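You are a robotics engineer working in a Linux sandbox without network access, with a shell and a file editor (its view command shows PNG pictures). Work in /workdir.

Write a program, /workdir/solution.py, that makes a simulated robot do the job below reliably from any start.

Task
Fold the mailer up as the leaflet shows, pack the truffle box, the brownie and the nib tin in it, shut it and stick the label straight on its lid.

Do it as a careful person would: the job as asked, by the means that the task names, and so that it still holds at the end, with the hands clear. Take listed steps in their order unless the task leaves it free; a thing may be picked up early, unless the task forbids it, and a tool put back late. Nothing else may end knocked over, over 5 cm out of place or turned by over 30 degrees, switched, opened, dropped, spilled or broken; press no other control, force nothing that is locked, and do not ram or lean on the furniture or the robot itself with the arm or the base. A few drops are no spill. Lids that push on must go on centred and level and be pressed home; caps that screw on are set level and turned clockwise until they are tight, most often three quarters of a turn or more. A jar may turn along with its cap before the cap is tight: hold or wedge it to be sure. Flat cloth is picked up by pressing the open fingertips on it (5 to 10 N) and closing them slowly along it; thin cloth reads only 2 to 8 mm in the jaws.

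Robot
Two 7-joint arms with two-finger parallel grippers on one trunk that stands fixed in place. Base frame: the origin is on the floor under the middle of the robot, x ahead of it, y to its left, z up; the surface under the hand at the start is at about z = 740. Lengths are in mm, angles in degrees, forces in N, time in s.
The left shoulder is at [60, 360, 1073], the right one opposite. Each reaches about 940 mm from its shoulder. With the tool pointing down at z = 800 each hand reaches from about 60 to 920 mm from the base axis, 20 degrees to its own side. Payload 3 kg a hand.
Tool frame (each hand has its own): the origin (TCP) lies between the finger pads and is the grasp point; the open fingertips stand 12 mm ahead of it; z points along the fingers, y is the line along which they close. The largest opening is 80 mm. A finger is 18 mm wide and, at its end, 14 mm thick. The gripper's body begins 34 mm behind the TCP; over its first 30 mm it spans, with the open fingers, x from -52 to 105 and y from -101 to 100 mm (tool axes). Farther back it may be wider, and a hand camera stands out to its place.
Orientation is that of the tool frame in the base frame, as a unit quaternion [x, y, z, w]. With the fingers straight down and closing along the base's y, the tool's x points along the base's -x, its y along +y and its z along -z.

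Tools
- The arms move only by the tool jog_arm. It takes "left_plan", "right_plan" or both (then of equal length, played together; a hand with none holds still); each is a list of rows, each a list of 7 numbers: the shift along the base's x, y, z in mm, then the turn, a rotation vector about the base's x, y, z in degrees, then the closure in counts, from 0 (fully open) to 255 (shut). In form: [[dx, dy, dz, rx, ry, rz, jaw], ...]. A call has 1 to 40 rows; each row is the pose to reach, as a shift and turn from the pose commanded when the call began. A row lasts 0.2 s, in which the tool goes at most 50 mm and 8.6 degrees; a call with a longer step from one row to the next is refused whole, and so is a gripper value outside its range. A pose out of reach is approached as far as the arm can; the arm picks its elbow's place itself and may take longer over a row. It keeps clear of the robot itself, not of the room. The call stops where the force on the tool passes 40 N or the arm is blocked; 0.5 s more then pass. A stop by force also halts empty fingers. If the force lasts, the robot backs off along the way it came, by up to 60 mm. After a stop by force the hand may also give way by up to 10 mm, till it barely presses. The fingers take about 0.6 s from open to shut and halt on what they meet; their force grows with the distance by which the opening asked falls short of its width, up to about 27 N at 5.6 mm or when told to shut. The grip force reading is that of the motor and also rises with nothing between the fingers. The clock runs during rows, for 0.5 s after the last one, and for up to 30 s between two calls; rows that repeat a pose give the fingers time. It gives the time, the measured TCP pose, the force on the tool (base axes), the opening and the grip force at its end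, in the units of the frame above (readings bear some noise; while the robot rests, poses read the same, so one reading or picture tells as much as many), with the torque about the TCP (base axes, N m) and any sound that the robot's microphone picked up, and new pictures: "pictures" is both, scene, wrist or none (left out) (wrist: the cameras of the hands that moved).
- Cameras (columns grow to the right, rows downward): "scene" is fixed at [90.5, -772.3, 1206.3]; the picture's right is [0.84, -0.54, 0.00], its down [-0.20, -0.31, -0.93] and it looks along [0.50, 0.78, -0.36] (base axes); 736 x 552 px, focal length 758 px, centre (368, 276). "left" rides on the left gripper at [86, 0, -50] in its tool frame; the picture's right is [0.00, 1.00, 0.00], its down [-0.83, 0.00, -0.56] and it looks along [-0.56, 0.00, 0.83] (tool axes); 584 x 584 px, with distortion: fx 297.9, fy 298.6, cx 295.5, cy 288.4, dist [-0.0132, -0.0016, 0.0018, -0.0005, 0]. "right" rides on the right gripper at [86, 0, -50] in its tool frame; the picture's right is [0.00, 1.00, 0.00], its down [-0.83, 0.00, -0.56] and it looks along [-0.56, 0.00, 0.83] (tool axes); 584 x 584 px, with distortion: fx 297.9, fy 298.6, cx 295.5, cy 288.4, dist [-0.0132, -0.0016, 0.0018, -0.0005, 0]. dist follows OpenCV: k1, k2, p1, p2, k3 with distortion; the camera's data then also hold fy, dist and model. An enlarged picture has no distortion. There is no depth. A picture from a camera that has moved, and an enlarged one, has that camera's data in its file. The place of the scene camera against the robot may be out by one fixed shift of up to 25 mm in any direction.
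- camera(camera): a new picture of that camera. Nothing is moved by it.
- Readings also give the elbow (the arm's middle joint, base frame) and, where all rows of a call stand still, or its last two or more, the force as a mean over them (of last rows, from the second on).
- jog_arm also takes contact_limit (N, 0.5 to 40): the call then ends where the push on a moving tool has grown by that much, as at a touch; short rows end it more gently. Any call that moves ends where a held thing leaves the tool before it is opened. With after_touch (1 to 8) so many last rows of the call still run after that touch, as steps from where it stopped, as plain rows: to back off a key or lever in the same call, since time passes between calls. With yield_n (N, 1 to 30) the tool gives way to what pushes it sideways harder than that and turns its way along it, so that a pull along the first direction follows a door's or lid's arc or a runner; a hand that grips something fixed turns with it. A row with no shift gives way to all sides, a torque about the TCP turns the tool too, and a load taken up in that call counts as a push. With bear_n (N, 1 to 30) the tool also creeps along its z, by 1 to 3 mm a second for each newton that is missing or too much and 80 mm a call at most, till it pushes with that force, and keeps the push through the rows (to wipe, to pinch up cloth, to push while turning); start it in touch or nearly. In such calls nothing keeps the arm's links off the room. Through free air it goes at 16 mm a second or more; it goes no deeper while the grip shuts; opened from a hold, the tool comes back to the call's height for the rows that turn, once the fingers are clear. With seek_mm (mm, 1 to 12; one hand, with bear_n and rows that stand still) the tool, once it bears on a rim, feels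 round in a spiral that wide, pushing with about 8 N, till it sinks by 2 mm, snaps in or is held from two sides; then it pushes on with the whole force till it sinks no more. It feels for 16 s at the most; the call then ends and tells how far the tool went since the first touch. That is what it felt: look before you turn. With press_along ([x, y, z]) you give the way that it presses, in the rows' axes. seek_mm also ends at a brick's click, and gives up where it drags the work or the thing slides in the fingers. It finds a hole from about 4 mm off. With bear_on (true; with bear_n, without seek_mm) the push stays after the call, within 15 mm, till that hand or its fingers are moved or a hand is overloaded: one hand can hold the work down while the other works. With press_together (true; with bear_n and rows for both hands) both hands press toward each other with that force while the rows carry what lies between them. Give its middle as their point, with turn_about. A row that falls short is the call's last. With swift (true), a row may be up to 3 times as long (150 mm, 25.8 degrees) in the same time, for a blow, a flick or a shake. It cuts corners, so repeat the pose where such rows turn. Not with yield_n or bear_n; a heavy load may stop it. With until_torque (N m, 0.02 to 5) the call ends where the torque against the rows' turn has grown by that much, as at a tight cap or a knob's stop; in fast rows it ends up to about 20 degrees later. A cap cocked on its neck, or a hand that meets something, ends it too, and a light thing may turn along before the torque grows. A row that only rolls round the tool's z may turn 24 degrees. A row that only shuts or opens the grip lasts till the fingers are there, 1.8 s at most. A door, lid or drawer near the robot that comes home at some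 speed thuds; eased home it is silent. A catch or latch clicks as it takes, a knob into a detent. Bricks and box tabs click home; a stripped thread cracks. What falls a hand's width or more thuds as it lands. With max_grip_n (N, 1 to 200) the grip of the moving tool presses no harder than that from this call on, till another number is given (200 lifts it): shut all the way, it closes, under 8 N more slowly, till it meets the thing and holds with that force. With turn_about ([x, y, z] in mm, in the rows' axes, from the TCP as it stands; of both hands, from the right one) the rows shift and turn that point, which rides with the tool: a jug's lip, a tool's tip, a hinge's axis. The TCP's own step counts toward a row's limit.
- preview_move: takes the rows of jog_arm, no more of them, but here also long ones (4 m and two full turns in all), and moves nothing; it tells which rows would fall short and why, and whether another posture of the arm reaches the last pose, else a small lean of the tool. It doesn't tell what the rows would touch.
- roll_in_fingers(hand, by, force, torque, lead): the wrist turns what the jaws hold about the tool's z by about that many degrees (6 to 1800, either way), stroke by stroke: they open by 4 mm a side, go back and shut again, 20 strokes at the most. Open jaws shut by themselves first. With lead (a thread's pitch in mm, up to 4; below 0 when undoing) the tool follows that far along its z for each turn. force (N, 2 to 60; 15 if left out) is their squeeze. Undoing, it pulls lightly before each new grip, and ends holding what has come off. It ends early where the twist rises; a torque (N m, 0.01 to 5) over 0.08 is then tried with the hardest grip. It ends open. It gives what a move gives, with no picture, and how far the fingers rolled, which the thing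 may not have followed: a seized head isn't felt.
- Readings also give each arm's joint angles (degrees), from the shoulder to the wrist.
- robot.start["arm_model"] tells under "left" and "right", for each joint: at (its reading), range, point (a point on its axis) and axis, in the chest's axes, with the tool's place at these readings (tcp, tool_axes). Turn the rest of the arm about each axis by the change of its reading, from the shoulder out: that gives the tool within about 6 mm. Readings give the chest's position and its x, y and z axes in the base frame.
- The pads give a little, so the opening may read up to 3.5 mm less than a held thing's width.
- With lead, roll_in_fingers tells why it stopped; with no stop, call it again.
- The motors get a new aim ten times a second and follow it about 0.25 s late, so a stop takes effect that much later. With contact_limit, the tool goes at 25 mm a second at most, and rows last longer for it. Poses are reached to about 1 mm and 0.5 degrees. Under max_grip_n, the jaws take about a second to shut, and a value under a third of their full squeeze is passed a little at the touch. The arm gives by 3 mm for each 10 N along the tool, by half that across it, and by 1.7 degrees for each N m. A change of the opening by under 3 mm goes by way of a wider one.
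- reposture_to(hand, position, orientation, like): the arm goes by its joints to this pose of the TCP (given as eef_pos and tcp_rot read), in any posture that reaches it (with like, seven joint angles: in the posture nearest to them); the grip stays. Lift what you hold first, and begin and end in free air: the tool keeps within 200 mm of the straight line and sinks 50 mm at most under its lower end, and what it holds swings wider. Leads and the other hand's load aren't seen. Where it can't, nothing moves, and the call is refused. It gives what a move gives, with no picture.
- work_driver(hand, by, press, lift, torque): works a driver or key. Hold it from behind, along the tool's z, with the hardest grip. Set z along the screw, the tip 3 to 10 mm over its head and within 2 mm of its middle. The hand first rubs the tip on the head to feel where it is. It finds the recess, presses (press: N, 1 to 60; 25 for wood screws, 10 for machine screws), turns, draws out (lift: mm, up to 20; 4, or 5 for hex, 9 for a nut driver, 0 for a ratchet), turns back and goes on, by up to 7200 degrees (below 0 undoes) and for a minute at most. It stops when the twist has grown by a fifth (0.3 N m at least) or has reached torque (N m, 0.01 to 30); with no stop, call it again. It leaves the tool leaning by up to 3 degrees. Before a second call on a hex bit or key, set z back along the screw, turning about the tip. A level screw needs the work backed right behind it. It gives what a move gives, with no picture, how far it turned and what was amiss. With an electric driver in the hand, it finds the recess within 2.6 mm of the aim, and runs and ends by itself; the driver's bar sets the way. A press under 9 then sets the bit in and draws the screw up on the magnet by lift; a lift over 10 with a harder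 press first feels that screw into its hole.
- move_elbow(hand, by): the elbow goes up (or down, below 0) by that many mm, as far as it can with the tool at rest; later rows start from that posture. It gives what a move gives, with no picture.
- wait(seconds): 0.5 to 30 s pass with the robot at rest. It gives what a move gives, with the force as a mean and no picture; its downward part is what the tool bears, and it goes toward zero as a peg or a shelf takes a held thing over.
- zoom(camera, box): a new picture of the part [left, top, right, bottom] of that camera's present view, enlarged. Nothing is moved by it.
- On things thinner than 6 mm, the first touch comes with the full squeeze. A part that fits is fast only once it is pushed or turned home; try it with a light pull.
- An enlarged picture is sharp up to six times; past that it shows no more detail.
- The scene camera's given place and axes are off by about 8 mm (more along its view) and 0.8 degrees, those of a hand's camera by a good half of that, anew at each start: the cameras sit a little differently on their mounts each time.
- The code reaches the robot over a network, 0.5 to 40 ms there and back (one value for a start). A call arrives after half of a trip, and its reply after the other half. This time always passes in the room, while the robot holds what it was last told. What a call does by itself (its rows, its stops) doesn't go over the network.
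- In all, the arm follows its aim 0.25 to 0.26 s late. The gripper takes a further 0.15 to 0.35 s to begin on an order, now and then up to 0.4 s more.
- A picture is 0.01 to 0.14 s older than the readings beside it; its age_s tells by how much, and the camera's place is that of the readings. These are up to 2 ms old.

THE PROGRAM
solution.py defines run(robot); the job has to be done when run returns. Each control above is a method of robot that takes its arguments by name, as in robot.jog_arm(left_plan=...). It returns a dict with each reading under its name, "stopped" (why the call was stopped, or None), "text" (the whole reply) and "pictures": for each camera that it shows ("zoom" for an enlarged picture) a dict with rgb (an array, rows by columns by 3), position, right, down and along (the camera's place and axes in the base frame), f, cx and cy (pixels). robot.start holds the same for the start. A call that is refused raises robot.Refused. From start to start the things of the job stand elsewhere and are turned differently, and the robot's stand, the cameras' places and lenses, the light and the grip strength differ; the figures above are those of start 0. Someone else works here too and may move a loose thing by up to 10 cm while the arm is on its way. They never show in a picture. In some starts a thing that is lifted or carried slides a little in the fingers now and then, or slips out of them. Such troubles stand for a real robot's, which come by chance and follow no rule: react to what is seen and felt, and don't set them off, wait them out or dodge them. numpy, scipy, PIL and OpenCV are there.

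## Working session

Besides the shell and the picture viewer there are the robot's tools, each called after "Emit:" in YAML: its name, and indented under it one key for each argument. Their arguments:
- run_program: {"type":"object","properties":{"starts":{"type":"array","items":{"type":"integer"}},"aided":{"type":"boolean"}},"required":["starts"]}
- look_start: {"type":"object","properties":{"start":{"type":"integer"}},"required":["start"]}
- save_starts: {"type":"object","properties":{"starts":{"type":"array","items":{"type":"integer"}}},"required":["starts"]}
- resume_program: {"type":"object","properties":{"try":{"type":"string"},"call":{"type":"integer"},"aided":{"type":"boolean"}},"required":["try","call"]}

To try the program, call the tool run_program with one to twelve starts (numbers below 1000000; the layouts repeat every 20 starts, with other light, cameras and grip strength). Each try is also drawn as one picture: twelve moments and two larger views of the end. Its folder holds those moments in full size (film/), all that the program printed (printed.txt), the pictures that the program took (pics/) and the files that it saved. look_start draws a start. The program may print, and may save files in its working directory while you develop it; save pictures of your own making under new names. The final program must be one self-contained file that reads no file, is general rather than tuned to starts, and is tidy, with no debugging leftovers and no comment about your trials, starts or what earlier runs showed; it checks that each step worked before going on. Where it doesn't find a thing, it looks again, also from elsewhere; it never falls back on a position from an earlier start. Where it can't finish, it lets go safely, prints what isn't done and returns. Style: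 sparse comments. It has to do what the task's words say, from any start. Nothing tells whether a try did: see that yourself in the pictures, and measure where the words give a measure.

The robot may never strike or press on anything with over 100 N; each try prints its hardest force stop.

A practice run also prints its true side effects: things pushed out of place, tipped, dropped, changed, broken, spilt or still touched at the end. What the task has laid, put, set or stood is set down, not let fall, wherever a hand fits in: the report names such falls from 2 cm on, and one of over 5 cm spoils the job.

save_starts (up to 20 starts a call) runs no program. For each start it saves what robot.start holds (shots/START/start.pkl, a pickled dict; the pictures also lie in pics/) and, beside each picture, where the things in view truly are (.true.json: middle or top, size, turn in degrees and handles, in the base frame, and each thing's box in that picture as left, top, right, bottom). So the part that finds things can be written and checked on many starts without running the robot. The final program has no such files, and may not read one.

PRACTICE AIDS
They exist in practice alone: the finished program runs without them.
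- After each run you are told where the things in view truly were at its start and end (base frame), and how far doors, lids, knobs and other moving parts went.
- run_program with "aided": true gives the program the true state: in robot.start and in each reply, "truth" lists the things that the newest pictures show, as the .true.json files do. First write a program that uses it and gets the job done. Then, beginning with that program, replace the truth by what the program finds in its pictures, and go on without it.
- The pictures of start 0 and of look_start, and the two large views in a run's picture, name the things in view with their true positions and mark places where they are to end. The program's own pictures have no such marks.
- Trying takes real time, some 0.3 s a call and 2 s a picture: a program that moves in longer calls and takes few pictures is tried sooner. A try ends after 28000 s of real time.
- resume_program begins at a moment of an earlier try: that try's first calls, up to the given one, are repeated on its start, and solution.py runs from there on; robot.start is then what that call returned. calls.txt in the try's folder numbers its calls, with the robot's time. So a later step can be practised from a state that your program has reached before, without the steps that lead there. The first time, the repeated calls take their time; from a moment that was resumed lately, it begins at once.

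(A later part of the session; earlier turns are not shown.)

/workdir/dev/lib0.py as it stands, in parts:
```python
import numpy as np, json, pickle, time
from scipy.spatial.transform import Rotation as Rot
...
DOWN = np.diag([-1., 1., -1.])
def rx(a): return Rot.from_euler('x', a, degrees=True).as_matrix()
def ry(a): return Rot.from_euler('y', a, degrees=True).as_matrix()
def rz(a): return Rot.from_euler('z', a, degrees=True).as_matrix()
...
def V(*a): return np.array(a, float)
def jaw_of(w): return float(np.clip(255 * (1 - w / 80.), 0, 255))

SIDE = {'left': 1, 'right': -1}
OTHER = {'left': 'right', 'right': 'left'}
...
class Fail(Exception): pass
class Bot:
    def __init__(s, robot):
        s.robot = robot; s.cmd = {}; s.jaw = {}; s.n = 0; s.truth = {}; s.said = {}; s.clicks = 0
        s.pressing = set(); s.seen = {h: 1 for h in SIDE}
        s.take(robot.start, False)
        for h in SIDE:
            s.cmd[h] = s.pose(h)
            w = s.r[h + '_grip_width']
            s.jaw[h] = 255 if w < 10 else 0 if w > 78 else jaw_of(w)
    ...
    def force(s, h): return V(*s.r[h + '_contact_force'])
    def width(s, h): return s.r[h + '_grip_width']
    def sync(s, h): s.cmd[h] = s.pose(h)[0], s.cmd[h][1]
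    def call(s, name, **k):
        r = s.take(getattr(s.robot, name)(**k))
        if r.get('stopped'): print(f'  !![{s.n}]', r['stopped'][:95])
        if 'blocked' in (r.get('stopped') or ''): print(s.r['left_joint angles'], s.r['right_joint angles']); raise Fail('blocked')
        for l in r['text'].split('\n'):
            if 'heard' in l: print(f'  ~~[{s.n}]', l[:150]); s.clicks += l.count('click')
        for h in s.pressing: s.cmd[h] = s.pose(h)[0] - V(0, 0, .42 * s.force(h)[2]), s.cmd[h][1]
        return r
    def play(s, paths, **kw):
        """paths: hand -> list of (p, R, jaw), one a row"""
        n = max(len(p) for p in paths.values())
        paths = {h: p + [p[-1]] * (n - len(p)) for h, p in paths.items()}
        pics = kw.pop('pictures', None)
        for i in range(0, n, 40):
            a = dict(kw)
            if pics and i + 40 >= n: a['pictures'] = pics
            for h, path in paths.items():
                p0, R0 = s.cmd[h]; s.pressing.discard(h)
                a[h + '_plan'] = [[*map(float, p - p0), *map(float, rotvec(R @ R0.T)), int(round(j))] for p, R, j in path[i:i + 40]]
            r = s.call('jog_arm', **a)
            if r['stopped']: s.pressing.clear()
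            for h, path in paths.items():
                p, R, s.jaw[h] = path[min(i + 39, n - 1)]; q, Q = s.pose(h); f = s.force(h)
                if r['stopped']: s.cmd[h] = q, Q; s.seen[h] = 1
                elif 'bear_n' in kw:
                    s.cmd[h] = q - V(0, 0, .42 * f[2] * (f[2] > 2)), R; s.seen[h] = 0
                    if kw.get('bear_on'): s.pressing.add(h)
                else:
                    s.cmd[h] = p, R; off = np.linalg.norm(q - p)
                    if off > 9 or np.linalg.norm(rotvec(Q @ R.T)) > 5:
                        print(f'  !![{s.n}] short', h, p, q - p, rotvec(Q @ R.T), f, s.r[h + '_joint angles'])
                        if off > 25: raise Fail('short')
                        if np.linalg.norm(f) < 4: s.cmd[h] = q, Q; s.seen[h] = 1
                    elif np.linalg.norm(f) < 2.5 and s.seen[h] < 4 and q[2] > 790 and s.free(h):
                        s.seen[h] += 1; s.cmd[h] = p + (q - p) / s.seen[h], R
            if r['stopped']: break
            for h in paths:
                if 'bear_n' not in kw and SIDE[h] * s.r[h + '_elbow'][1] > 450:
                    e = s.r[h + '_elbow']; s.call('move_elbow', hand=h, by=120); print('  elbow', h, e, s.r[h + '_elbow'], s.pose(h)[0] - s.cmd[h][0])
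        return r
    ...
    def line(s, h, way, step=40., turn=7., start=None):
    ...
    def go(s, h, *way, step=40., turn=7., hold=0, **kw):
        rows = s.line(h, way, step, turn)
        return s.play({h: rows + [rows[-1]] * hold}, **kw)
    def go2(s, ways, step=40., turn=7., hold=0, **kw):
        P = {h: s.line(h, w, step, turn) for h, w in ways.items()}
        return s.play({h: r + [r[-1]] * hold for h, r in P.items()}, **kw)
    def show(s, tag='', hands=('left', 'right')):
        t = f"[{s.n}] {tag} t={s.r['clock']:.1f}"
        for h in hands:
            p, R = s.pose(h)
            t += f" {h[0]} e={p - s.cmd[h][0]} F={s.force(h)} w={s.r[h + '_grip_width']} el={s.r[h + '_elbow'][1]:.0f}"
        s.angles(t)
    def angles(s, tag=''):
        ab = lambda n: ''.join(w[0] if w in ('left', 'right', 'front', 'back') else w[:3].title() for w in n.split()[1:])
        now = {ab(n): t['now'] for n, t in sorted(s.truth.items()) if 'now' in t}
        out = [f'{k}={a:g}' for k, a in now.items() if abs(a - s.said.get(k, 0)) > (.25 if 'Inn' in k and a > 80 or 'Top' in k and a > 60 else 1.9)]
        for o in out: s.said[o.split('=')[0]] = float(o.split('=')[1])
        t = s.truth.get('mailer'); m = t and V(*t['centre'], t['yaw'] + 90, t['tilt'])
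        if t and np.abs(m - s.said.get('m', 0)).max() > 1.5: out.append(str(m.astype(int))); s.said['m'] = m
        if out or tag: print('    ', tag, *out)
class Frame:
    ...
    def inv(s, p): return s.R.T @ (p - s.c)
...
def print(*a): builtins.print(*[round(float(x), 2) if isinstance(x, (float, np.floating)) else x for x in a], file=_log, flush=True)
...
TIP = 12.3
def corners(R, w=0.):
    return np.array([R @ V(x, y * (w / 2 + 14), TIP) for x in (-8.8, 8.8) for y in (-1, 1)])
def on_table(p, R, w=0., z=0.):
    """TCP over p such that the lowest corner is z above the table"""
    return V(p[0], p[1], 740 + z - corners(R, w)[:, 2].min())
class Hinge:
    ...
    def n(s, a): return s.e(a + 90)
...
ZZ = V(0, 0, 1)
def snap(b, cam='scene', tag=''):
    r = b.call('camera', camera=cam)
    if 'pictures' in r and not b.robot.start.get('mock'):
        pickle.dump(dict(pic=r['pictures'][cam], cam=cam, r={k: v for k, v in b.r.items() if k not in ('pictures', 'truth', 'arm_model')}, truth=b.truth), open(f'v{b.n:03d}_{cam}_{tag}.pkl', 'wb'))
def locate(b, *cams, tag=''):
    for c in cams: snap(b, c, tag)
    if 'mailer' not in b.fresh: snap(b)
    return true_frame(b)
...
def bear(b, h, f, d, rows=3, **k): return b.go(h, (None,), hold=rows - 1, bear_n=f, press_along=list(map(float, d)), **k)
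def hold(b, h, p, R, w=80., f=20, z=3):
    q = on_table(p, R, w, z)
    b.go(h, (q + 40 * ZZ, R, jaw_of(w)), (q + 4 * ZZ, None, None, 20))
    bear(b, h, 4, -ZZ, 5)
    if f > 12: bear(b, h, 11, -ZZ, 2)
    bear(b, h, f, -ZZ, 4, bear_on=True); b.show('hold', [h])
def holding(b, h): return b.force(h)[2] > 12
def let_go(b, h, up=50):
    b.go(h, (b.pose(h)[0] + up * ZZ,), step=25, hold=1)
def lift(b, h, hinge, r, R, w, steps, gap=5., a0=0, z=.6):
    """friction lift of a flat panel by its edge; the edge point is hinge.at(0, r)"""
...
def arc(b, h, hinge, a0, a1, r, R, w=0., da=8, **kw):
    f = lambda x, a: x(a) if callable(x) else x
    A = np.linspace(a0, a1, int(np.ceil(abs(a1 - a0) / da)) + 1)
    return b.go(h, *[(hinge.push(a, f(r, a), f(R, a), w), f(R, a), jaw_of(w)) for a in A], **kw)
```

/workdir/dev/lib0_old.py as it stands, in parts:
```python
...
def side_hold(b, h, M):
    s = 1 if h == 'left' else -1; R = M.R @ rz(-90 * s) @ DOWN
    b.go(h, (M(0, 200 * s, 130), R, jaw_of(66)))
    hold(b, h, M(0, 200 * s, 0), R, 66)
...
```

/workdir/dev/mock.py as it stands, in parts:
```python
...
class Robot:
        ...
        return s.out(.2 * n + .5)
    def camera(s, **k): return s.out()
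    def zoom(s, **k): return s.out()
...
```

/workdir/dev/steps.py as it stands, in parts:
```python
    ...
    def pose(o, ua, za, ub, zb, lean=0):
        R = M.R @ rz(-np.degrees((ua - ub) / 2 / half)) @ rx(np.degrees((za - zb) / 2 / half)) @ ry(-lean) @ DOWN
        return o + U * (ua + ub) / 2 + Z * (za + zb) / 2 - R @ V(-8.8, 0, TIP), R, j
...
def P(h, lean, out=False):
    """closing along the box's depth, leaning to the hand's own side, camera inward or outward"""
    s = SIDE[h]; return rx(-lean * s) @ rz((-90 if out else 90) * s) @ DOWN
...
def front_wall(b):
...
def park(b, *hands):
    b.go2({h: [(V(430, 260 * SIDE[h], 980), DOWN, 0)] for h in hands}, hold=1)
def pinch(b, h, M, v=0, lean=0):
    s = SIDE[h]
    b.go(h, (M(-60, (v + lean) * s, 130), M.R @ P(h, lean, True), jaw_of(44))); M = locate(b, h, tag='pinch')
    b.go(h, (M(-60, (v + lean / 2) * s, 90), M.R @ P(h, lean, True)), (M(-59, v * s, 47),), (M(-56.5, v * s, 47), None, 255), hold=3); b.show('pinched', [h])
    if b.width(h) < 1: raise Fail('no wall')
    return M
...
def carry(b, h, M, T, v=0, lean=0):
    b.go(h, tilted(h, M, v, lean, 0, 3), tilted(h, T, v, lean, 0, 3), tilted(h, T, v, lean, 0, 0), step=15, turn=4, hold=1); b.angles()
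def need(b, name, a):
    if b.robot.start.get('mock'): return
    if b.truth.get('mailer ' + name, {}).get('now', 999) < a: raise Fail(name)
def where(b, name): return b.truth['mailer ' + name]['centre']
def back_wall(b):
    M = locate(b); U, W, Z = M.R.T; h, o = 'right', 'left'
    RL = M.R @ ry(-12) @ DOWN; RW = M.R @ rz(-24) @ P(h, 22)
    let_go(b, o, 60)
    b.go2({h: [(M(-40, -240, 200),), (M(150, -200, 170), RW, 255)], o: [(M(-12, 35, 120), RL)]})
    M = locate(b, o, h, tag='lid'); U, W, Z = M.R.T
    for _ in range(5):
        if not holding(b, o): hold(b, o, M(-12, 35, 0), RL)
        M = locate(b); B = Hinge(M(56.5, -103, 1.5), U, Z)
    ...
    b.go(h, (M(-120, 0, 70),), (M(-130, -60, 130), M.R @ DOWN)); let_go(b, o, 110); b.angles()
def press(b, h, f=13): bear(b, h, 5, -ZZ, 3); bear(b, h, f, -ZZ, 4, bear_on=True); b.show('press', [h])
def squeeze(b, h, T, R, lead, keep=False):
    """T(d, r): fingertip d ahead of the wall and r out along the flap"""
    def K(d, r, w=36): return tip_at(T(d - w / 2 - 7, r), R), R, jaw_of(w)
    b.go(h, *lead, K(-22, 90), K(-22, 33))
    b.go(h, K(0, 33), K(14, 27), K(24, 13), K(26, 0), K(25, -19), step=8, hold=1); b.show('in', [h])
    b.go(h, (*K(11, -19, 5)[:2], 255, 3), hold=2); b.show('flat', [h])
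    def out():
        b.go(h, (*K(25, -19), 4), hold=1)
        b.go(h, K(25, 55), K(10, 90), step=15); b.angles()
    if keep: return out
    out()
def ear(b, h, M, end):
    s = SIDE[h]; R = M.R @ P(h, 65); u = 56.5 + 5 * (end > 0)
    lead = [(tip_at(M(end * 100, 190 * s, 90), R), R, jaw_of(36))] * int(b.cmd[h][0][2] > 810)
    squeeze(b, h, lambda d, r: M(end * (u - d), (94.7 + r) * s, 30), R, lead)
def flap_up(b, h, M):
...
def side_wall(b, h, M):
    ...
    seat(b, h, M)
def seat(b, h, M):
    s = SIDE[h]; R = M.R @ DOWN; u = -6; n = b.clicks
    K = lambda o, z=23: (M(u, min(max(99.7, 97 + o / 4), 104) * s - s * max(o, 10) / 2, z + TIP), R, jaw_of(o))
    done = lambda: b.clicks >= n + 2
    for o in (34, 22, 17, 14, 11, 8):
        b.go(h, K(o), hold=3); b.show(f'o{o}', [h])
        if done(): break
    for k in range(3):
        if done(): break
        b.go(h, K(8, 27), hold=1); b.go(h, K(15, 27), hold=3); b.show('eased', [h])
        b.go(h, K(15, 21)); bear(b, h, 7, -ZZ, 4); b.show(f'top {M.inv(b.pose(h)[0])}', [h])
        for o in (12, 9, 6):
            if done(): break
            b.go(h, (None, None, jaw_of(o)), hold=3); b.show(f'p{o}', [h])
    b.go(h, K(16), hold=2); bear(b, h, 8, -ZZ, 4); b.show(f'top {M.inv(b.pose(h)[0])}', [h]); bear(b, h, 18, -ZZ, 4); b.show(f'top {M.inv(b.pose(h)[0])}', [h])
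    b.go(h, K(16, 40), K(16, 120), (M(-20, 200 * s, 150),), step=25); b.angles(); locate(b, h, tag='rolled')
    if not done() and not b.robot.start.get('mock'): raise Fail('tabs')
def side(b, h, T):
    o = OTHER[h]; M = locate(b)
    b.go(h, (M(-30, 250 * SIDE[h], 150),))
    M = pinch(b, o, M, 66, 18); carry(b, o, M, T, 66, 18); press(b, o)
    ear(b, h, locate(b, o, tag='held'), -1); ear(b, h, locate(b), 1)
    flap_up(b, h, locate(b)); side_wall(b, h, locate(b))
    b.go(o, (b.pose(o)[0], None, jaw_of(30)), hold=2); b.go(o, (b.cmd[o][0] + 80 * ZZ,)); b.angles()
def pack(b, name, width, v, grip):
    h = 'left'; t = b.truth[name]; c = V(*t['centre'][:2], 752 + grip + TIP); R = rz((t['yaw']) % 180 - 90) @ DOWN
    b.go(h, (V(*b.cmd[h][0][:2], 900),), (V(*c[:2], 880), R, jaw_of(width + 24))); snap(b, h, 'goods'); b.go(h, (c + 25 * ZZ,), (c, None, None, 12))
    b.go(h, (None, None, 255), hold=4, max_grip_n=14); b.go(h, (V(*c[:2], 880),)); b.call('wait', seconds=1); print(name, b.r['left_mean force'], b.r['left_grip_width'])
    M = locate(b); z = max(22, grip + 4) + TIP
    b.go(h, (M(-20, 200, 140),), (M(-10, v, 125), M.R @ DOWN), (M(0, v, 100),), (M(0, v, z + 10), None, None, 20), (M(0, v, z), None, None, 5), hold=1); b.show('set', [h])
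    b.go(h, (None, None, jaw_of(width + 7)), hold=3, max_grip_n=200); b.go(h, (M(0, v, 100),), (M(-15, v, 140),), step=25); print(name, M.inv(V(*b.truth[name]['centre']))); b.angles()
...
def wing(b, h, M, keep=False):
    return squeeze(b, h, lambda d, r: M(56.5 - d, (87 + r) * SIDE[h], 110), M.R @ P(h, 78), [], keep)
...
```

View /tmp/r.png

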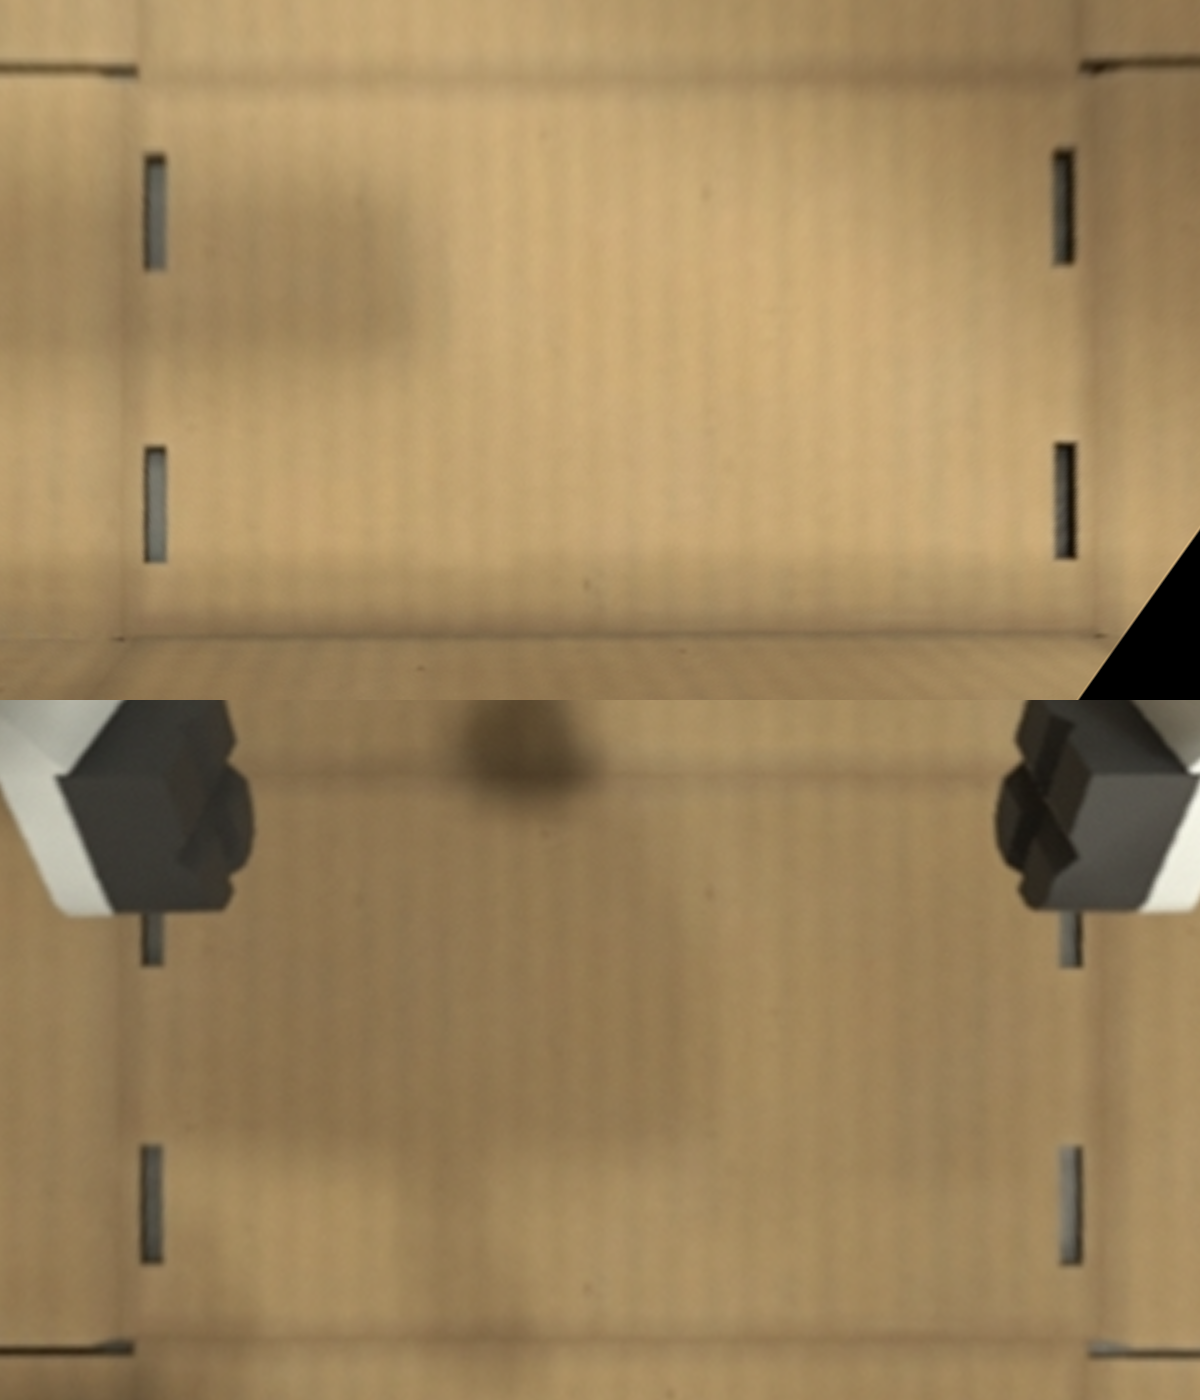

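```bash
cd /workdir
cd dev; cp steps.py steps_036.py; python3 - <<'E'
s=open('lib0.py').read()
s=s.replace("import numpy as np, json, pickle, time","import numpy as np, json, pickle, time, re")
s=s.replace("s.pressing = set();","s.pressing = {};")
s=s.replace("s.pressing.discard(h)","s.pressing.pop(h, 0)")
s=s.replace("""            if r['stopped']: s.pressing.clear()
""","""            held = dict(s.pressing)
            if r['stopped']: s.pressing.clear()
""")
s=s.replace("if kw.get('bear_on'): s.pressing.add(h)","if kw.get('bear_on'): s.pressing[h] = kw['bear_n']")
s=s.replace("""            if r['stopped']: break
""","""            if r['stopped']:
                for o, f in held.items():
                    s.cmd[o] = s.pose(o)[0] - V(0, 0, .42 * max(0, s.force(o)[2])), s.cmd[o][1]
                    if f'({o} hand)' in r['stopped'] and s.hiccups < 8:
                        s.hiccups += 1; print(r['stopped'], s.force(o), s.r[o + '_joint angles']); k = i + int(re.search(r'row (\\d+)', r['stopped'])[1]) - 1
                        bear(s, o, min(f, 11), -ZZ, 3); bear(s, o, f, -ZZ, 4, bear_on=True)
                        return s.play({h: s.line(h, [p[min(k, n - 1)]]) + p[k + 1:] for h, p in paths.items()}, **kw)
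                break
""")
s=s.replace("s.clicks = 0\n","s.clicks = 0; s.hiccups = 0\n")
s=s.replace("SIDE[h] * s.r[h + '_elbow'][1] > 450:","SIDE[h] * s.r[h + '_elbow'][1] > (460 if h == 'left' else 560):")
s=s.replace("""        for h in hands:
            p, R = s.pose(h)
""","""        for h in hands:
            p, R = s.pose(h)
""")
open('lib0.py','w').write(s)

s=open('steps.py').read()
a=s.index("def back_wall(b):"); e=s.index("def press(b")
s=s[:a]+'''def side_hold(b, M):
    o = 'left'; R = M.R @ P(o, 0, True)
    if holding(b, o): let_go(b, o, 70)
    b.go(o, (V(*b.cmd[o][0][:2], 870),), (M(-20, 200, 120), R, jaw_of(76)), step=30)
    M = locate(b, o, tag='sidehold'); hold(b, o, M(0, 200, 0), R, 76, 20)
    return locate(b)
def lid_lift(b):
    M = locate(b); h, o = 'right', 'left'
    RL = M.R @ ry(-12) @ DOWN; RW = M.R @ rz(-10) @ P(h, 22)
    if holding(b, o): let_go(b, o, 60)
    b.go2({h: [(M(-40, -240, 200),), (M(150, -200, 170), RW, 255)], o: [(M(-12, 35, 120), RL)]})
    M = locate(b, o, h, tag='lid'); U, W, Z = M.R.T; print(b.r['right_joint angles'])
    for _ in range(5):
        if not holding(b, o): hold(b, o, M(-12, 35, 0), RL)
        M = locate(b); B = Hinge(M(56.5, -105, 1.5), U, Z)
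        ok = lift(b, h, B, 159, RW, 0, [(4, 8), (9, 8), (15, 7), (22, 6), (29, 5), (35, 5)])
        b.go(h, (b.cmd[h][0] + 15 * ZZ * (not ok),), (M(245, -112, 70),), step=15); b.angles()
        if ok and lift(b, h, B, 159, RW, 0, [(12, 5), (22, 5), (34, 4), (46, 4), (58, 4)], a0=6, z=2, gap=7): break
    else: raise Fail('lid')
    p = b.cmd[h][0] - B.at(58, 159); at = lambda a: (p + B.at(a, 159) - ZZ * np.interp(a, [70, 90], [0, 6]),)
    b.go(h, *[at(a) for a in range(64, 93, 7)], hold=1); b.show('92', [h]); need(b, 'back wall', 70)
    b.go(h, *[at(a) for a in range(82, 21, -10)], (M(225, -125, 75),)); b.angles()
def lid_over(b, M, dwell=(0,)):
    h = 'right'; R = M.R @ P(h, 42); c = corners(R); c = c[np.argmin(c @ M.R @ V(1, 0, 1))]
    def at(a):
        co, si = np.cos(np.radians(a)), np.sin(np.radians(a))
        u, z = (165 * co + 1.5 / si, 165 * si - 24) if a < 90 else (141 * co + 1.5 * si, 141 * si - 1.5 * co)
        return M(56.5 + u, -83, 1.5 + z) - c, R, 255
    b.go(h, (M(250, -140, 70), R, 255), (at(22)[0] + M.R @ V(8, -50, 20),), at(22), step=25)
    for i, t in enumerate(dwell):
        b.go(h, *[at(a) for a in range(28 if i == 0 else 60, 91, 7)]); snap(b); b.show('90', [h])
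        b.go(h, *[at(a) for a in range(97, 147, 7)], hold=1); b.show('146', [h])
        b.go(h, at(152), at(157), hold=1); b.show('157', [h])
        if t: b.call('wait', seconds=t); print(b.r['right_mean force']); b.angles('held')
        b.go(h, *[at(a) for a in range(147, 46, -10)], hold=2); b.angles('rest')
    b.go(h, (at(47)[0] + M.R @ V(10, -70, 20),), (M(100, -240, 200),)); b.angles()
def front_over(b, dwell=(0,)):
    h = 'right'; M = locate(b); R = M.R @ ry(-12) @ DOWN; v = 25; j = jaw_of(39)
    b.go(h, (M(-60, -220, 190), M.R @ DOWN, j), (M(-130, -60, 130),), (M(-140, v, 80), R))
    M = locate(b, h, tag='front2'); U, W, Z = M.R.T; F = Hinge(M(-56.5, v, 1.5), -U, Z)
    a0 = b.truth['mailer front wall']['now'] if not b.robot.start.get('mock') else 45
    edge = lambda a: F.at(a, 60) - 11 * ZZ - R @ V(-8.8, 0, TIP)
    b.go(h, (edge(a0) - 12 * U + 15 * ZZ,), (edge(a0) - 10 * U, None, None, 12))
    b.go(h, *[(edge(a) + np.interp(a, [a0, 80], [0, 2]) * ZZ,) for a in np.linspace(a0, 84, 6)]); b.show('84', [h])
    for i, t in enumerate(dwell):
        arc(b, h, F, 90 if i == 0 else 66, 138, 47, R, 39, da=10)
        bear(b, h, 10 if t >= 0 else 28, F.n(140), 5); b.show(f'over {t}', [h])
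        if t > 0: b.call('wait', seconds=t); print(b.r['right_mean force']); b.angles('held')
        arc(b, h, F, 128, 58, 47, R, 39, da=18, hold=2); b.angles('rest')
    b.go(h, (M(-120, v, 70),), (M(-130, -60, 130), M.R @ DOWN)); let_go(b, 'left', 110); b.angles()
def ear_hold(b, h, M):
    s = SIDE[h]; R = M.R @ P(h, 80) @ rx(10 * s); low = lambda v, z, u=3: M(u, v * s, z) - R @ V(-8.8, 0, TIP)
    b.go(h, (low(190, 110, -20), R, 0), (low(140, 78, -8),)); M = locate(b, h, tag='earhold')
    b.go(h, (low(78, 66.5), None, None, 15), hold=1); b.show('entered', [h])
    for w in (80, 72, 64, 57, 50, 44):
        b.go(h, (None, None, jaw_of(w)), hold=5, bear_n=7, press_along=[0, 0, -1]); b.show(f'w{w} {M.inv(b.pose(h)[0] + R @ V(-8.8, 0, TIP))}', [h])
    bear(b, h, 16, -ZZ, 4, bear_on=True); snap(b); b.show('ears held', [h])
def ear_leave(b, h, M):
    p = b.pose(h)[0]; b.go(h, (p + 5 * ZZ,), (p + M.R @ V(-12, 70 * SIDE[h], 14),), (M(-40, 220 * SIDE[h], 150),), step=20)
'''+s[e:]
s=s.replace("def squeeze(b, h, T, R, lead, keep=False):","def squeeze(b, h, T, R, lead, keep=False, back=22):")
s=s.replace("b.go(h, *lead, K(-22, 90), K(-22, 33))","b.go(h, *lead, K(-back, 90), K(-back, 33))")
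s=s.replace("K(24, 13), K(26, 0), K(25, -19), step=8","K(24, 13), K(26, 0), K(21, -14), step=8").replace("K(11, -19, 5)","K(11, -14, 5)").replace("(*K(25, -19), 4)","(*K(25, -14), 4)")
s=s.replace("u = 56.5 + 5 * (end > 0)","u = 56.5 + 3").replace("(94.7 + r) * s, 30), R, lead)","(94.7 + r) * s, 30), R, lead, back=24 + 8 * (end > 0))")
a=s.index("def seat(b"); e=s.index("def pack(b")
s=s[:a]+'''def seat(b, h, M):
    s = SIDE[h]; R = M.R @ DOWN; u = -6; n = b.clicks
    K = lambda o, z=23: (M(u, min(max(99.7, 97 + o / 4), 104) * s - s * max(o, 10) / 2, z + TIP), R, jaw_of(o))
    done = lambda: b.clicks >= n + 2
    b.go(h, *[K(34)] * 2, *[K(22)] * 2, K(14), hold=3); b.show('o14', [h]); o = 14
    for goal in (9.8, 9.35, 8):
        for _ in range(7):
            if b.width(h) < goal + .2 or o < 1: break
            o = max(0, o - max(.35, .8 * (b.width(h) - goal)))
            b.go(h, *[K(o + 6)] * 3, K(o), hold=3); b.show(f'o{o:.1f} g{b.r[h + "_grip_force"]}', [h])
        w = b.width(h)
        b.go(h, K(18), hold=3); b.angles('open'); bear(b, h, 7, -ZZ, 5); b.show(f'top {M.inv(b.pose(h)[0])}', [h])
        if not done(): bear(b, h, 15, -ZZ, 3); b.show(f'top {M.inv(b.pose(h)[0])}', [h])
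        if done(): break
        b.go(h, K(18)); b.go(h, K(o), hold=3); b.show('again', [h])
    bear(b, h, 24, -ZZ, 4); b.show(f'home {M.inv(b.pose(h)[0])}', [h])
    b.go(h, K(18, 40), K(18, 120), (M(-20, 200 * s, 150),), step=25); b.angles(); locate(b, h, tag='rolled')
    if not done() and not b.robot.start.get('mock'): raise Fail('tabs')
def grab(b, h, T):
    """h takes the front wall and sets the box at T"""
    o = OTHER[h]; M = locate(b)
    if M.inv(b.cmd[o][0])[1] * SIDE[o] < 190: b.go(o, (M(-30, 250 * SIDE[o], 150),))
    M = pinch(b, h, M, 66, 18); carry(b, h, M, T, 66, 18); press(b, h)
def drop(b, h):
    b.go(h, (b.pose(h)[0], None, jaw_of(44)), hold=2); b.go(h, (b.cmd[h][0] + 80 * ZZ,)); b.angles()
def ears(b, h, back=True):
    ear(b, h, locate(b, OTHER[h], tag='held'), -1)
    if back: ear(b, h, locate(b), 1)
def out(b, h, M): b.go(h, (M(-30, 230 * SIDE[h], 60) + 20 * ZZ,), (M(-40, 240 * SIDE[h], 150),))
'''+s[e:]
s=s.replace("    def out():\n","    def leave():\n").replace("    if keep: return out\n    out()\n","    if keep: return leave\n    leave()\n")
open('steps.py','w').write(s)
open('e8.py','w').write('''def upright(b): return min(b.truth['mailer ' + n + ' wall']['now'] for n in ('front', 'back')) > 84
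def drag_tests(b):
    b.call('reposture_to', hand='right', position=[430, -260, 980], orientation=[0, 1, 0, 0], like=[20, 0, 0, 130, 0, 52, 20]); b.sync('right'); b.show(str(b.r['right_joint angles']))
    for w, lean, f, step, d in ((0, 14, 7, 12, -1), (0, 14, 3.5, 12, 1), (0, 14, 14, 12, -1), (0, 14, 7, 35, 1), (60, 0, 7, 12, -1), (60, 0, 7, 4, 1)):
        M = locate(b); T = Frame(M.c + V(0, 60 * d, 0), M.yaw + 20 * d); R = {h: ry(lean) @ rx(-lean * s) @ rz(-90 * s * (w > 0)) @ DOWN for h, s in SIDE.items()}
        K = lambda h, t, z: (on_table(Frame(M.c + (T.c - M.c) * t, M.yaw + 20 * d * t)(87, 122 * SIDE[h], 0) - TIP * R[h][:, 2], R[h], w, z), rz(20 * d * t) @ R[h], jaw_of(w))
        b.go2({h: [K(h, 0, 70), (*K(h, 0, 6), 25)] for h in SIDE}); b.go2({h: [(None,)] for h in SIDE}, hold=4, bear_n=min(f, 7), press_along=[0, 0, -1])
        if f > 7: b.go2({h: [(None,)] for h in SIDE}, hold=3, bear_n=f, press_along=[0, 0, -1])
        e = {h: V(0, 0, b.cmd[h][0][2] - K(h, 0, 0)[0][2]) for h in SIDE}; m = max(3, int(80 / step))
        b.play({h: [(K(h, k / m, 0)[0] + e[h], *K(h, k / m, 0)[1:]) for k in range(1, m + 1)] for h in SIDE}); b.show(f'{w, lean, f, step} {T.c} {T.yaw}')
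        b.go2({h: [K(h, 1, 70)] for h in SIDE})
def run(robot):
    b = Bot(robot); v = round(robot.start['left_eef_pos'][0]); v = {582: 19, 581: 19, 518: 39, 566: 59, 511: 79, 547: 99, 412: 119}.get(v, 39)
    try:
        if v == 79: return drag_tests(b)
        front_wall(b); print('=== front done', b.n)
        if v == 19:
            side_hold(b, locate(b)); front_over(b, (0, 0, 0, 5, 20, -1))
            for h, y in (('left', -40), ('right', 20)):
                grab(b, OTHER[h], Frame((480, y), 0)); ears(b, h, False); flap_up(b, h, locate(b)); side_wall(b, h, locate(b)); drop(b, OTHER[h]); print('=== side', b.n)
            return
        lid_lift(b); lid_over(b, side_hold(b, locate(b)), (0, 15) if v == 59 else (0,)); front_over(b, (15,) if v == 59 else (0,)); print('=== walls done', b.n)
        grab(b, 'right', Frame((480, -40), 0)); ears(b, 'left'); out(b, 'left', locate(b)); drop(b, 'right'); print('=== left ears', b.n)
        grab(b, 'left', Frame((480, 10), 0)); ears(b, 'right'); flap_up(b, 'right', locate(b)); drop(b, 'left'); print('=== right flap', b.n)
        ear_hold(b, 'left', locate(b)); side_wall(b, 'right', locate(b)); ear_leave(b, 'left', locate(b)); print('=== right done', b.n)
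        grab(b, 'right', Frame((480, -30), 0)); flap_up(b, 'left', locate(b)); side_wall(b, 'left', locate(b)); drop(b, 'right'); print('=== left done', b.n)
        park(b, 'right'); locate(b, 'left', 'right', tag='box')
        pack(b, 'brownie', 34, 3, 7); pack(b, 'truffle box', 40, 49, 19); pack(b, 'nib tin', 45, -45, 10); print('=== packed', b.n)
    except Fail as e: print('FAIL', e); snap(b, 'left', 'fail'); snap(b, 'right', 'fail')
''')
E
cat lib0.py steps.py e8.py > ../solution.py; python3 mock.py 19 39 79
python3 - <<'E'
import sys; sys.path.insert(0,'/workdir/dev')
import os; os.chdir('/tmp/mock'); exec(open('/workdir/solution.py').read())
R=P('left',80)@rx(10); print(R[:,2],R[:,1],R[:,0]); R=P('right',80)@rx(-10); print(R[:,2]*10,R[:,1]*10)
E
```

```text
--- start 19
84 {'hands': 10}
140 {'hands': 10}
166 calls 274 s ['=== front done 22', '=== side 110', '=== side 166']
--- start 39
190 {'hands': 10}
246 calls 386 s ['=== front done 22', '=== walls done 74', '=== left ears 94', '=== right flap 125', '=== right done 167', '=== left done 216', '=== packed 246']
--- start 79Traceback (most recent call last):
  File "/workdir/dev/mock.py", line 61, in <module>
    print('--- start', k); G['run'](r); print(r.n, 'calls', round(r.r['clock']), 's', [l.strip() for l in open('log.txt') if '===' in l or 'FAIL' in l])
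                           ~~~~~~~~^^^
  File "solution.py", line 456, in run
    if v == 79: return drag_tests(b)
                       ~~~~~~~~~~^^^
  File "solution.py", line 444, in drag_tests
    b.call('reposture_to', hand='right', position=[430, -260, 980], orientation=[0, 1, 0, 0], like=[20, 0, 0, 130, 0, 52, 20]); b.sync('right'); b.show(str(b.r['right_joint angles']))
    ~~~~~~^^^^^^^^^^^^^^^^^^^^^^^^^^^^^^^^^^^^^^^^^^^^^^^^^^^^^^^^^^^^^^^^^^^^^^^^^^^^^^^^^^^^^^^^^^^^^^^^^^^^^^^^^^^^^^^^^^^^
  File "solution.py", line 42, in call
    r = s.take(getattr(s.robot, name)(**k))
               ~~~~~~~^^^^^^^^^^^^^^^
AttributeError: 'Robot' object has no attribute 'reposture_to'
```

```bash
cd /workdir/dev; cat /tmp/mock/log.txt; python3 - <<'E'
s=open('mock.py').read()
s=s.replace("    def camera(s","    def reposture_to(s, hand, position, orientation, like=None):\n        s.r = dict(s.r); s.r[hand + '_eef_pos'] = position; s.r[hand + '_tcp_rot'] = orientation; s.q[hand] = like or s.q[hand]; return s.out(3)\n    def camera(s")
open('mock.py','w').write(s)
E
python3 mock.py 79 59
```

```text
[ 0.2 -1.  -0.2] [-1.  -0.2 -0. ] [-0.  -0.2  1. ]
[ 1.7  9.7 -1.7] [ 9.8 -1.7  0.3]
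--- start 79
26 calls 46 s []
--- start 59
197 {'hands': 10}
253 calls 424 s ['=== front done 22', '=== walls done 81', '=== left ears 101', '=== right flap 132', '=== right done 174', '=== left done 223', '=== packed 253']
```

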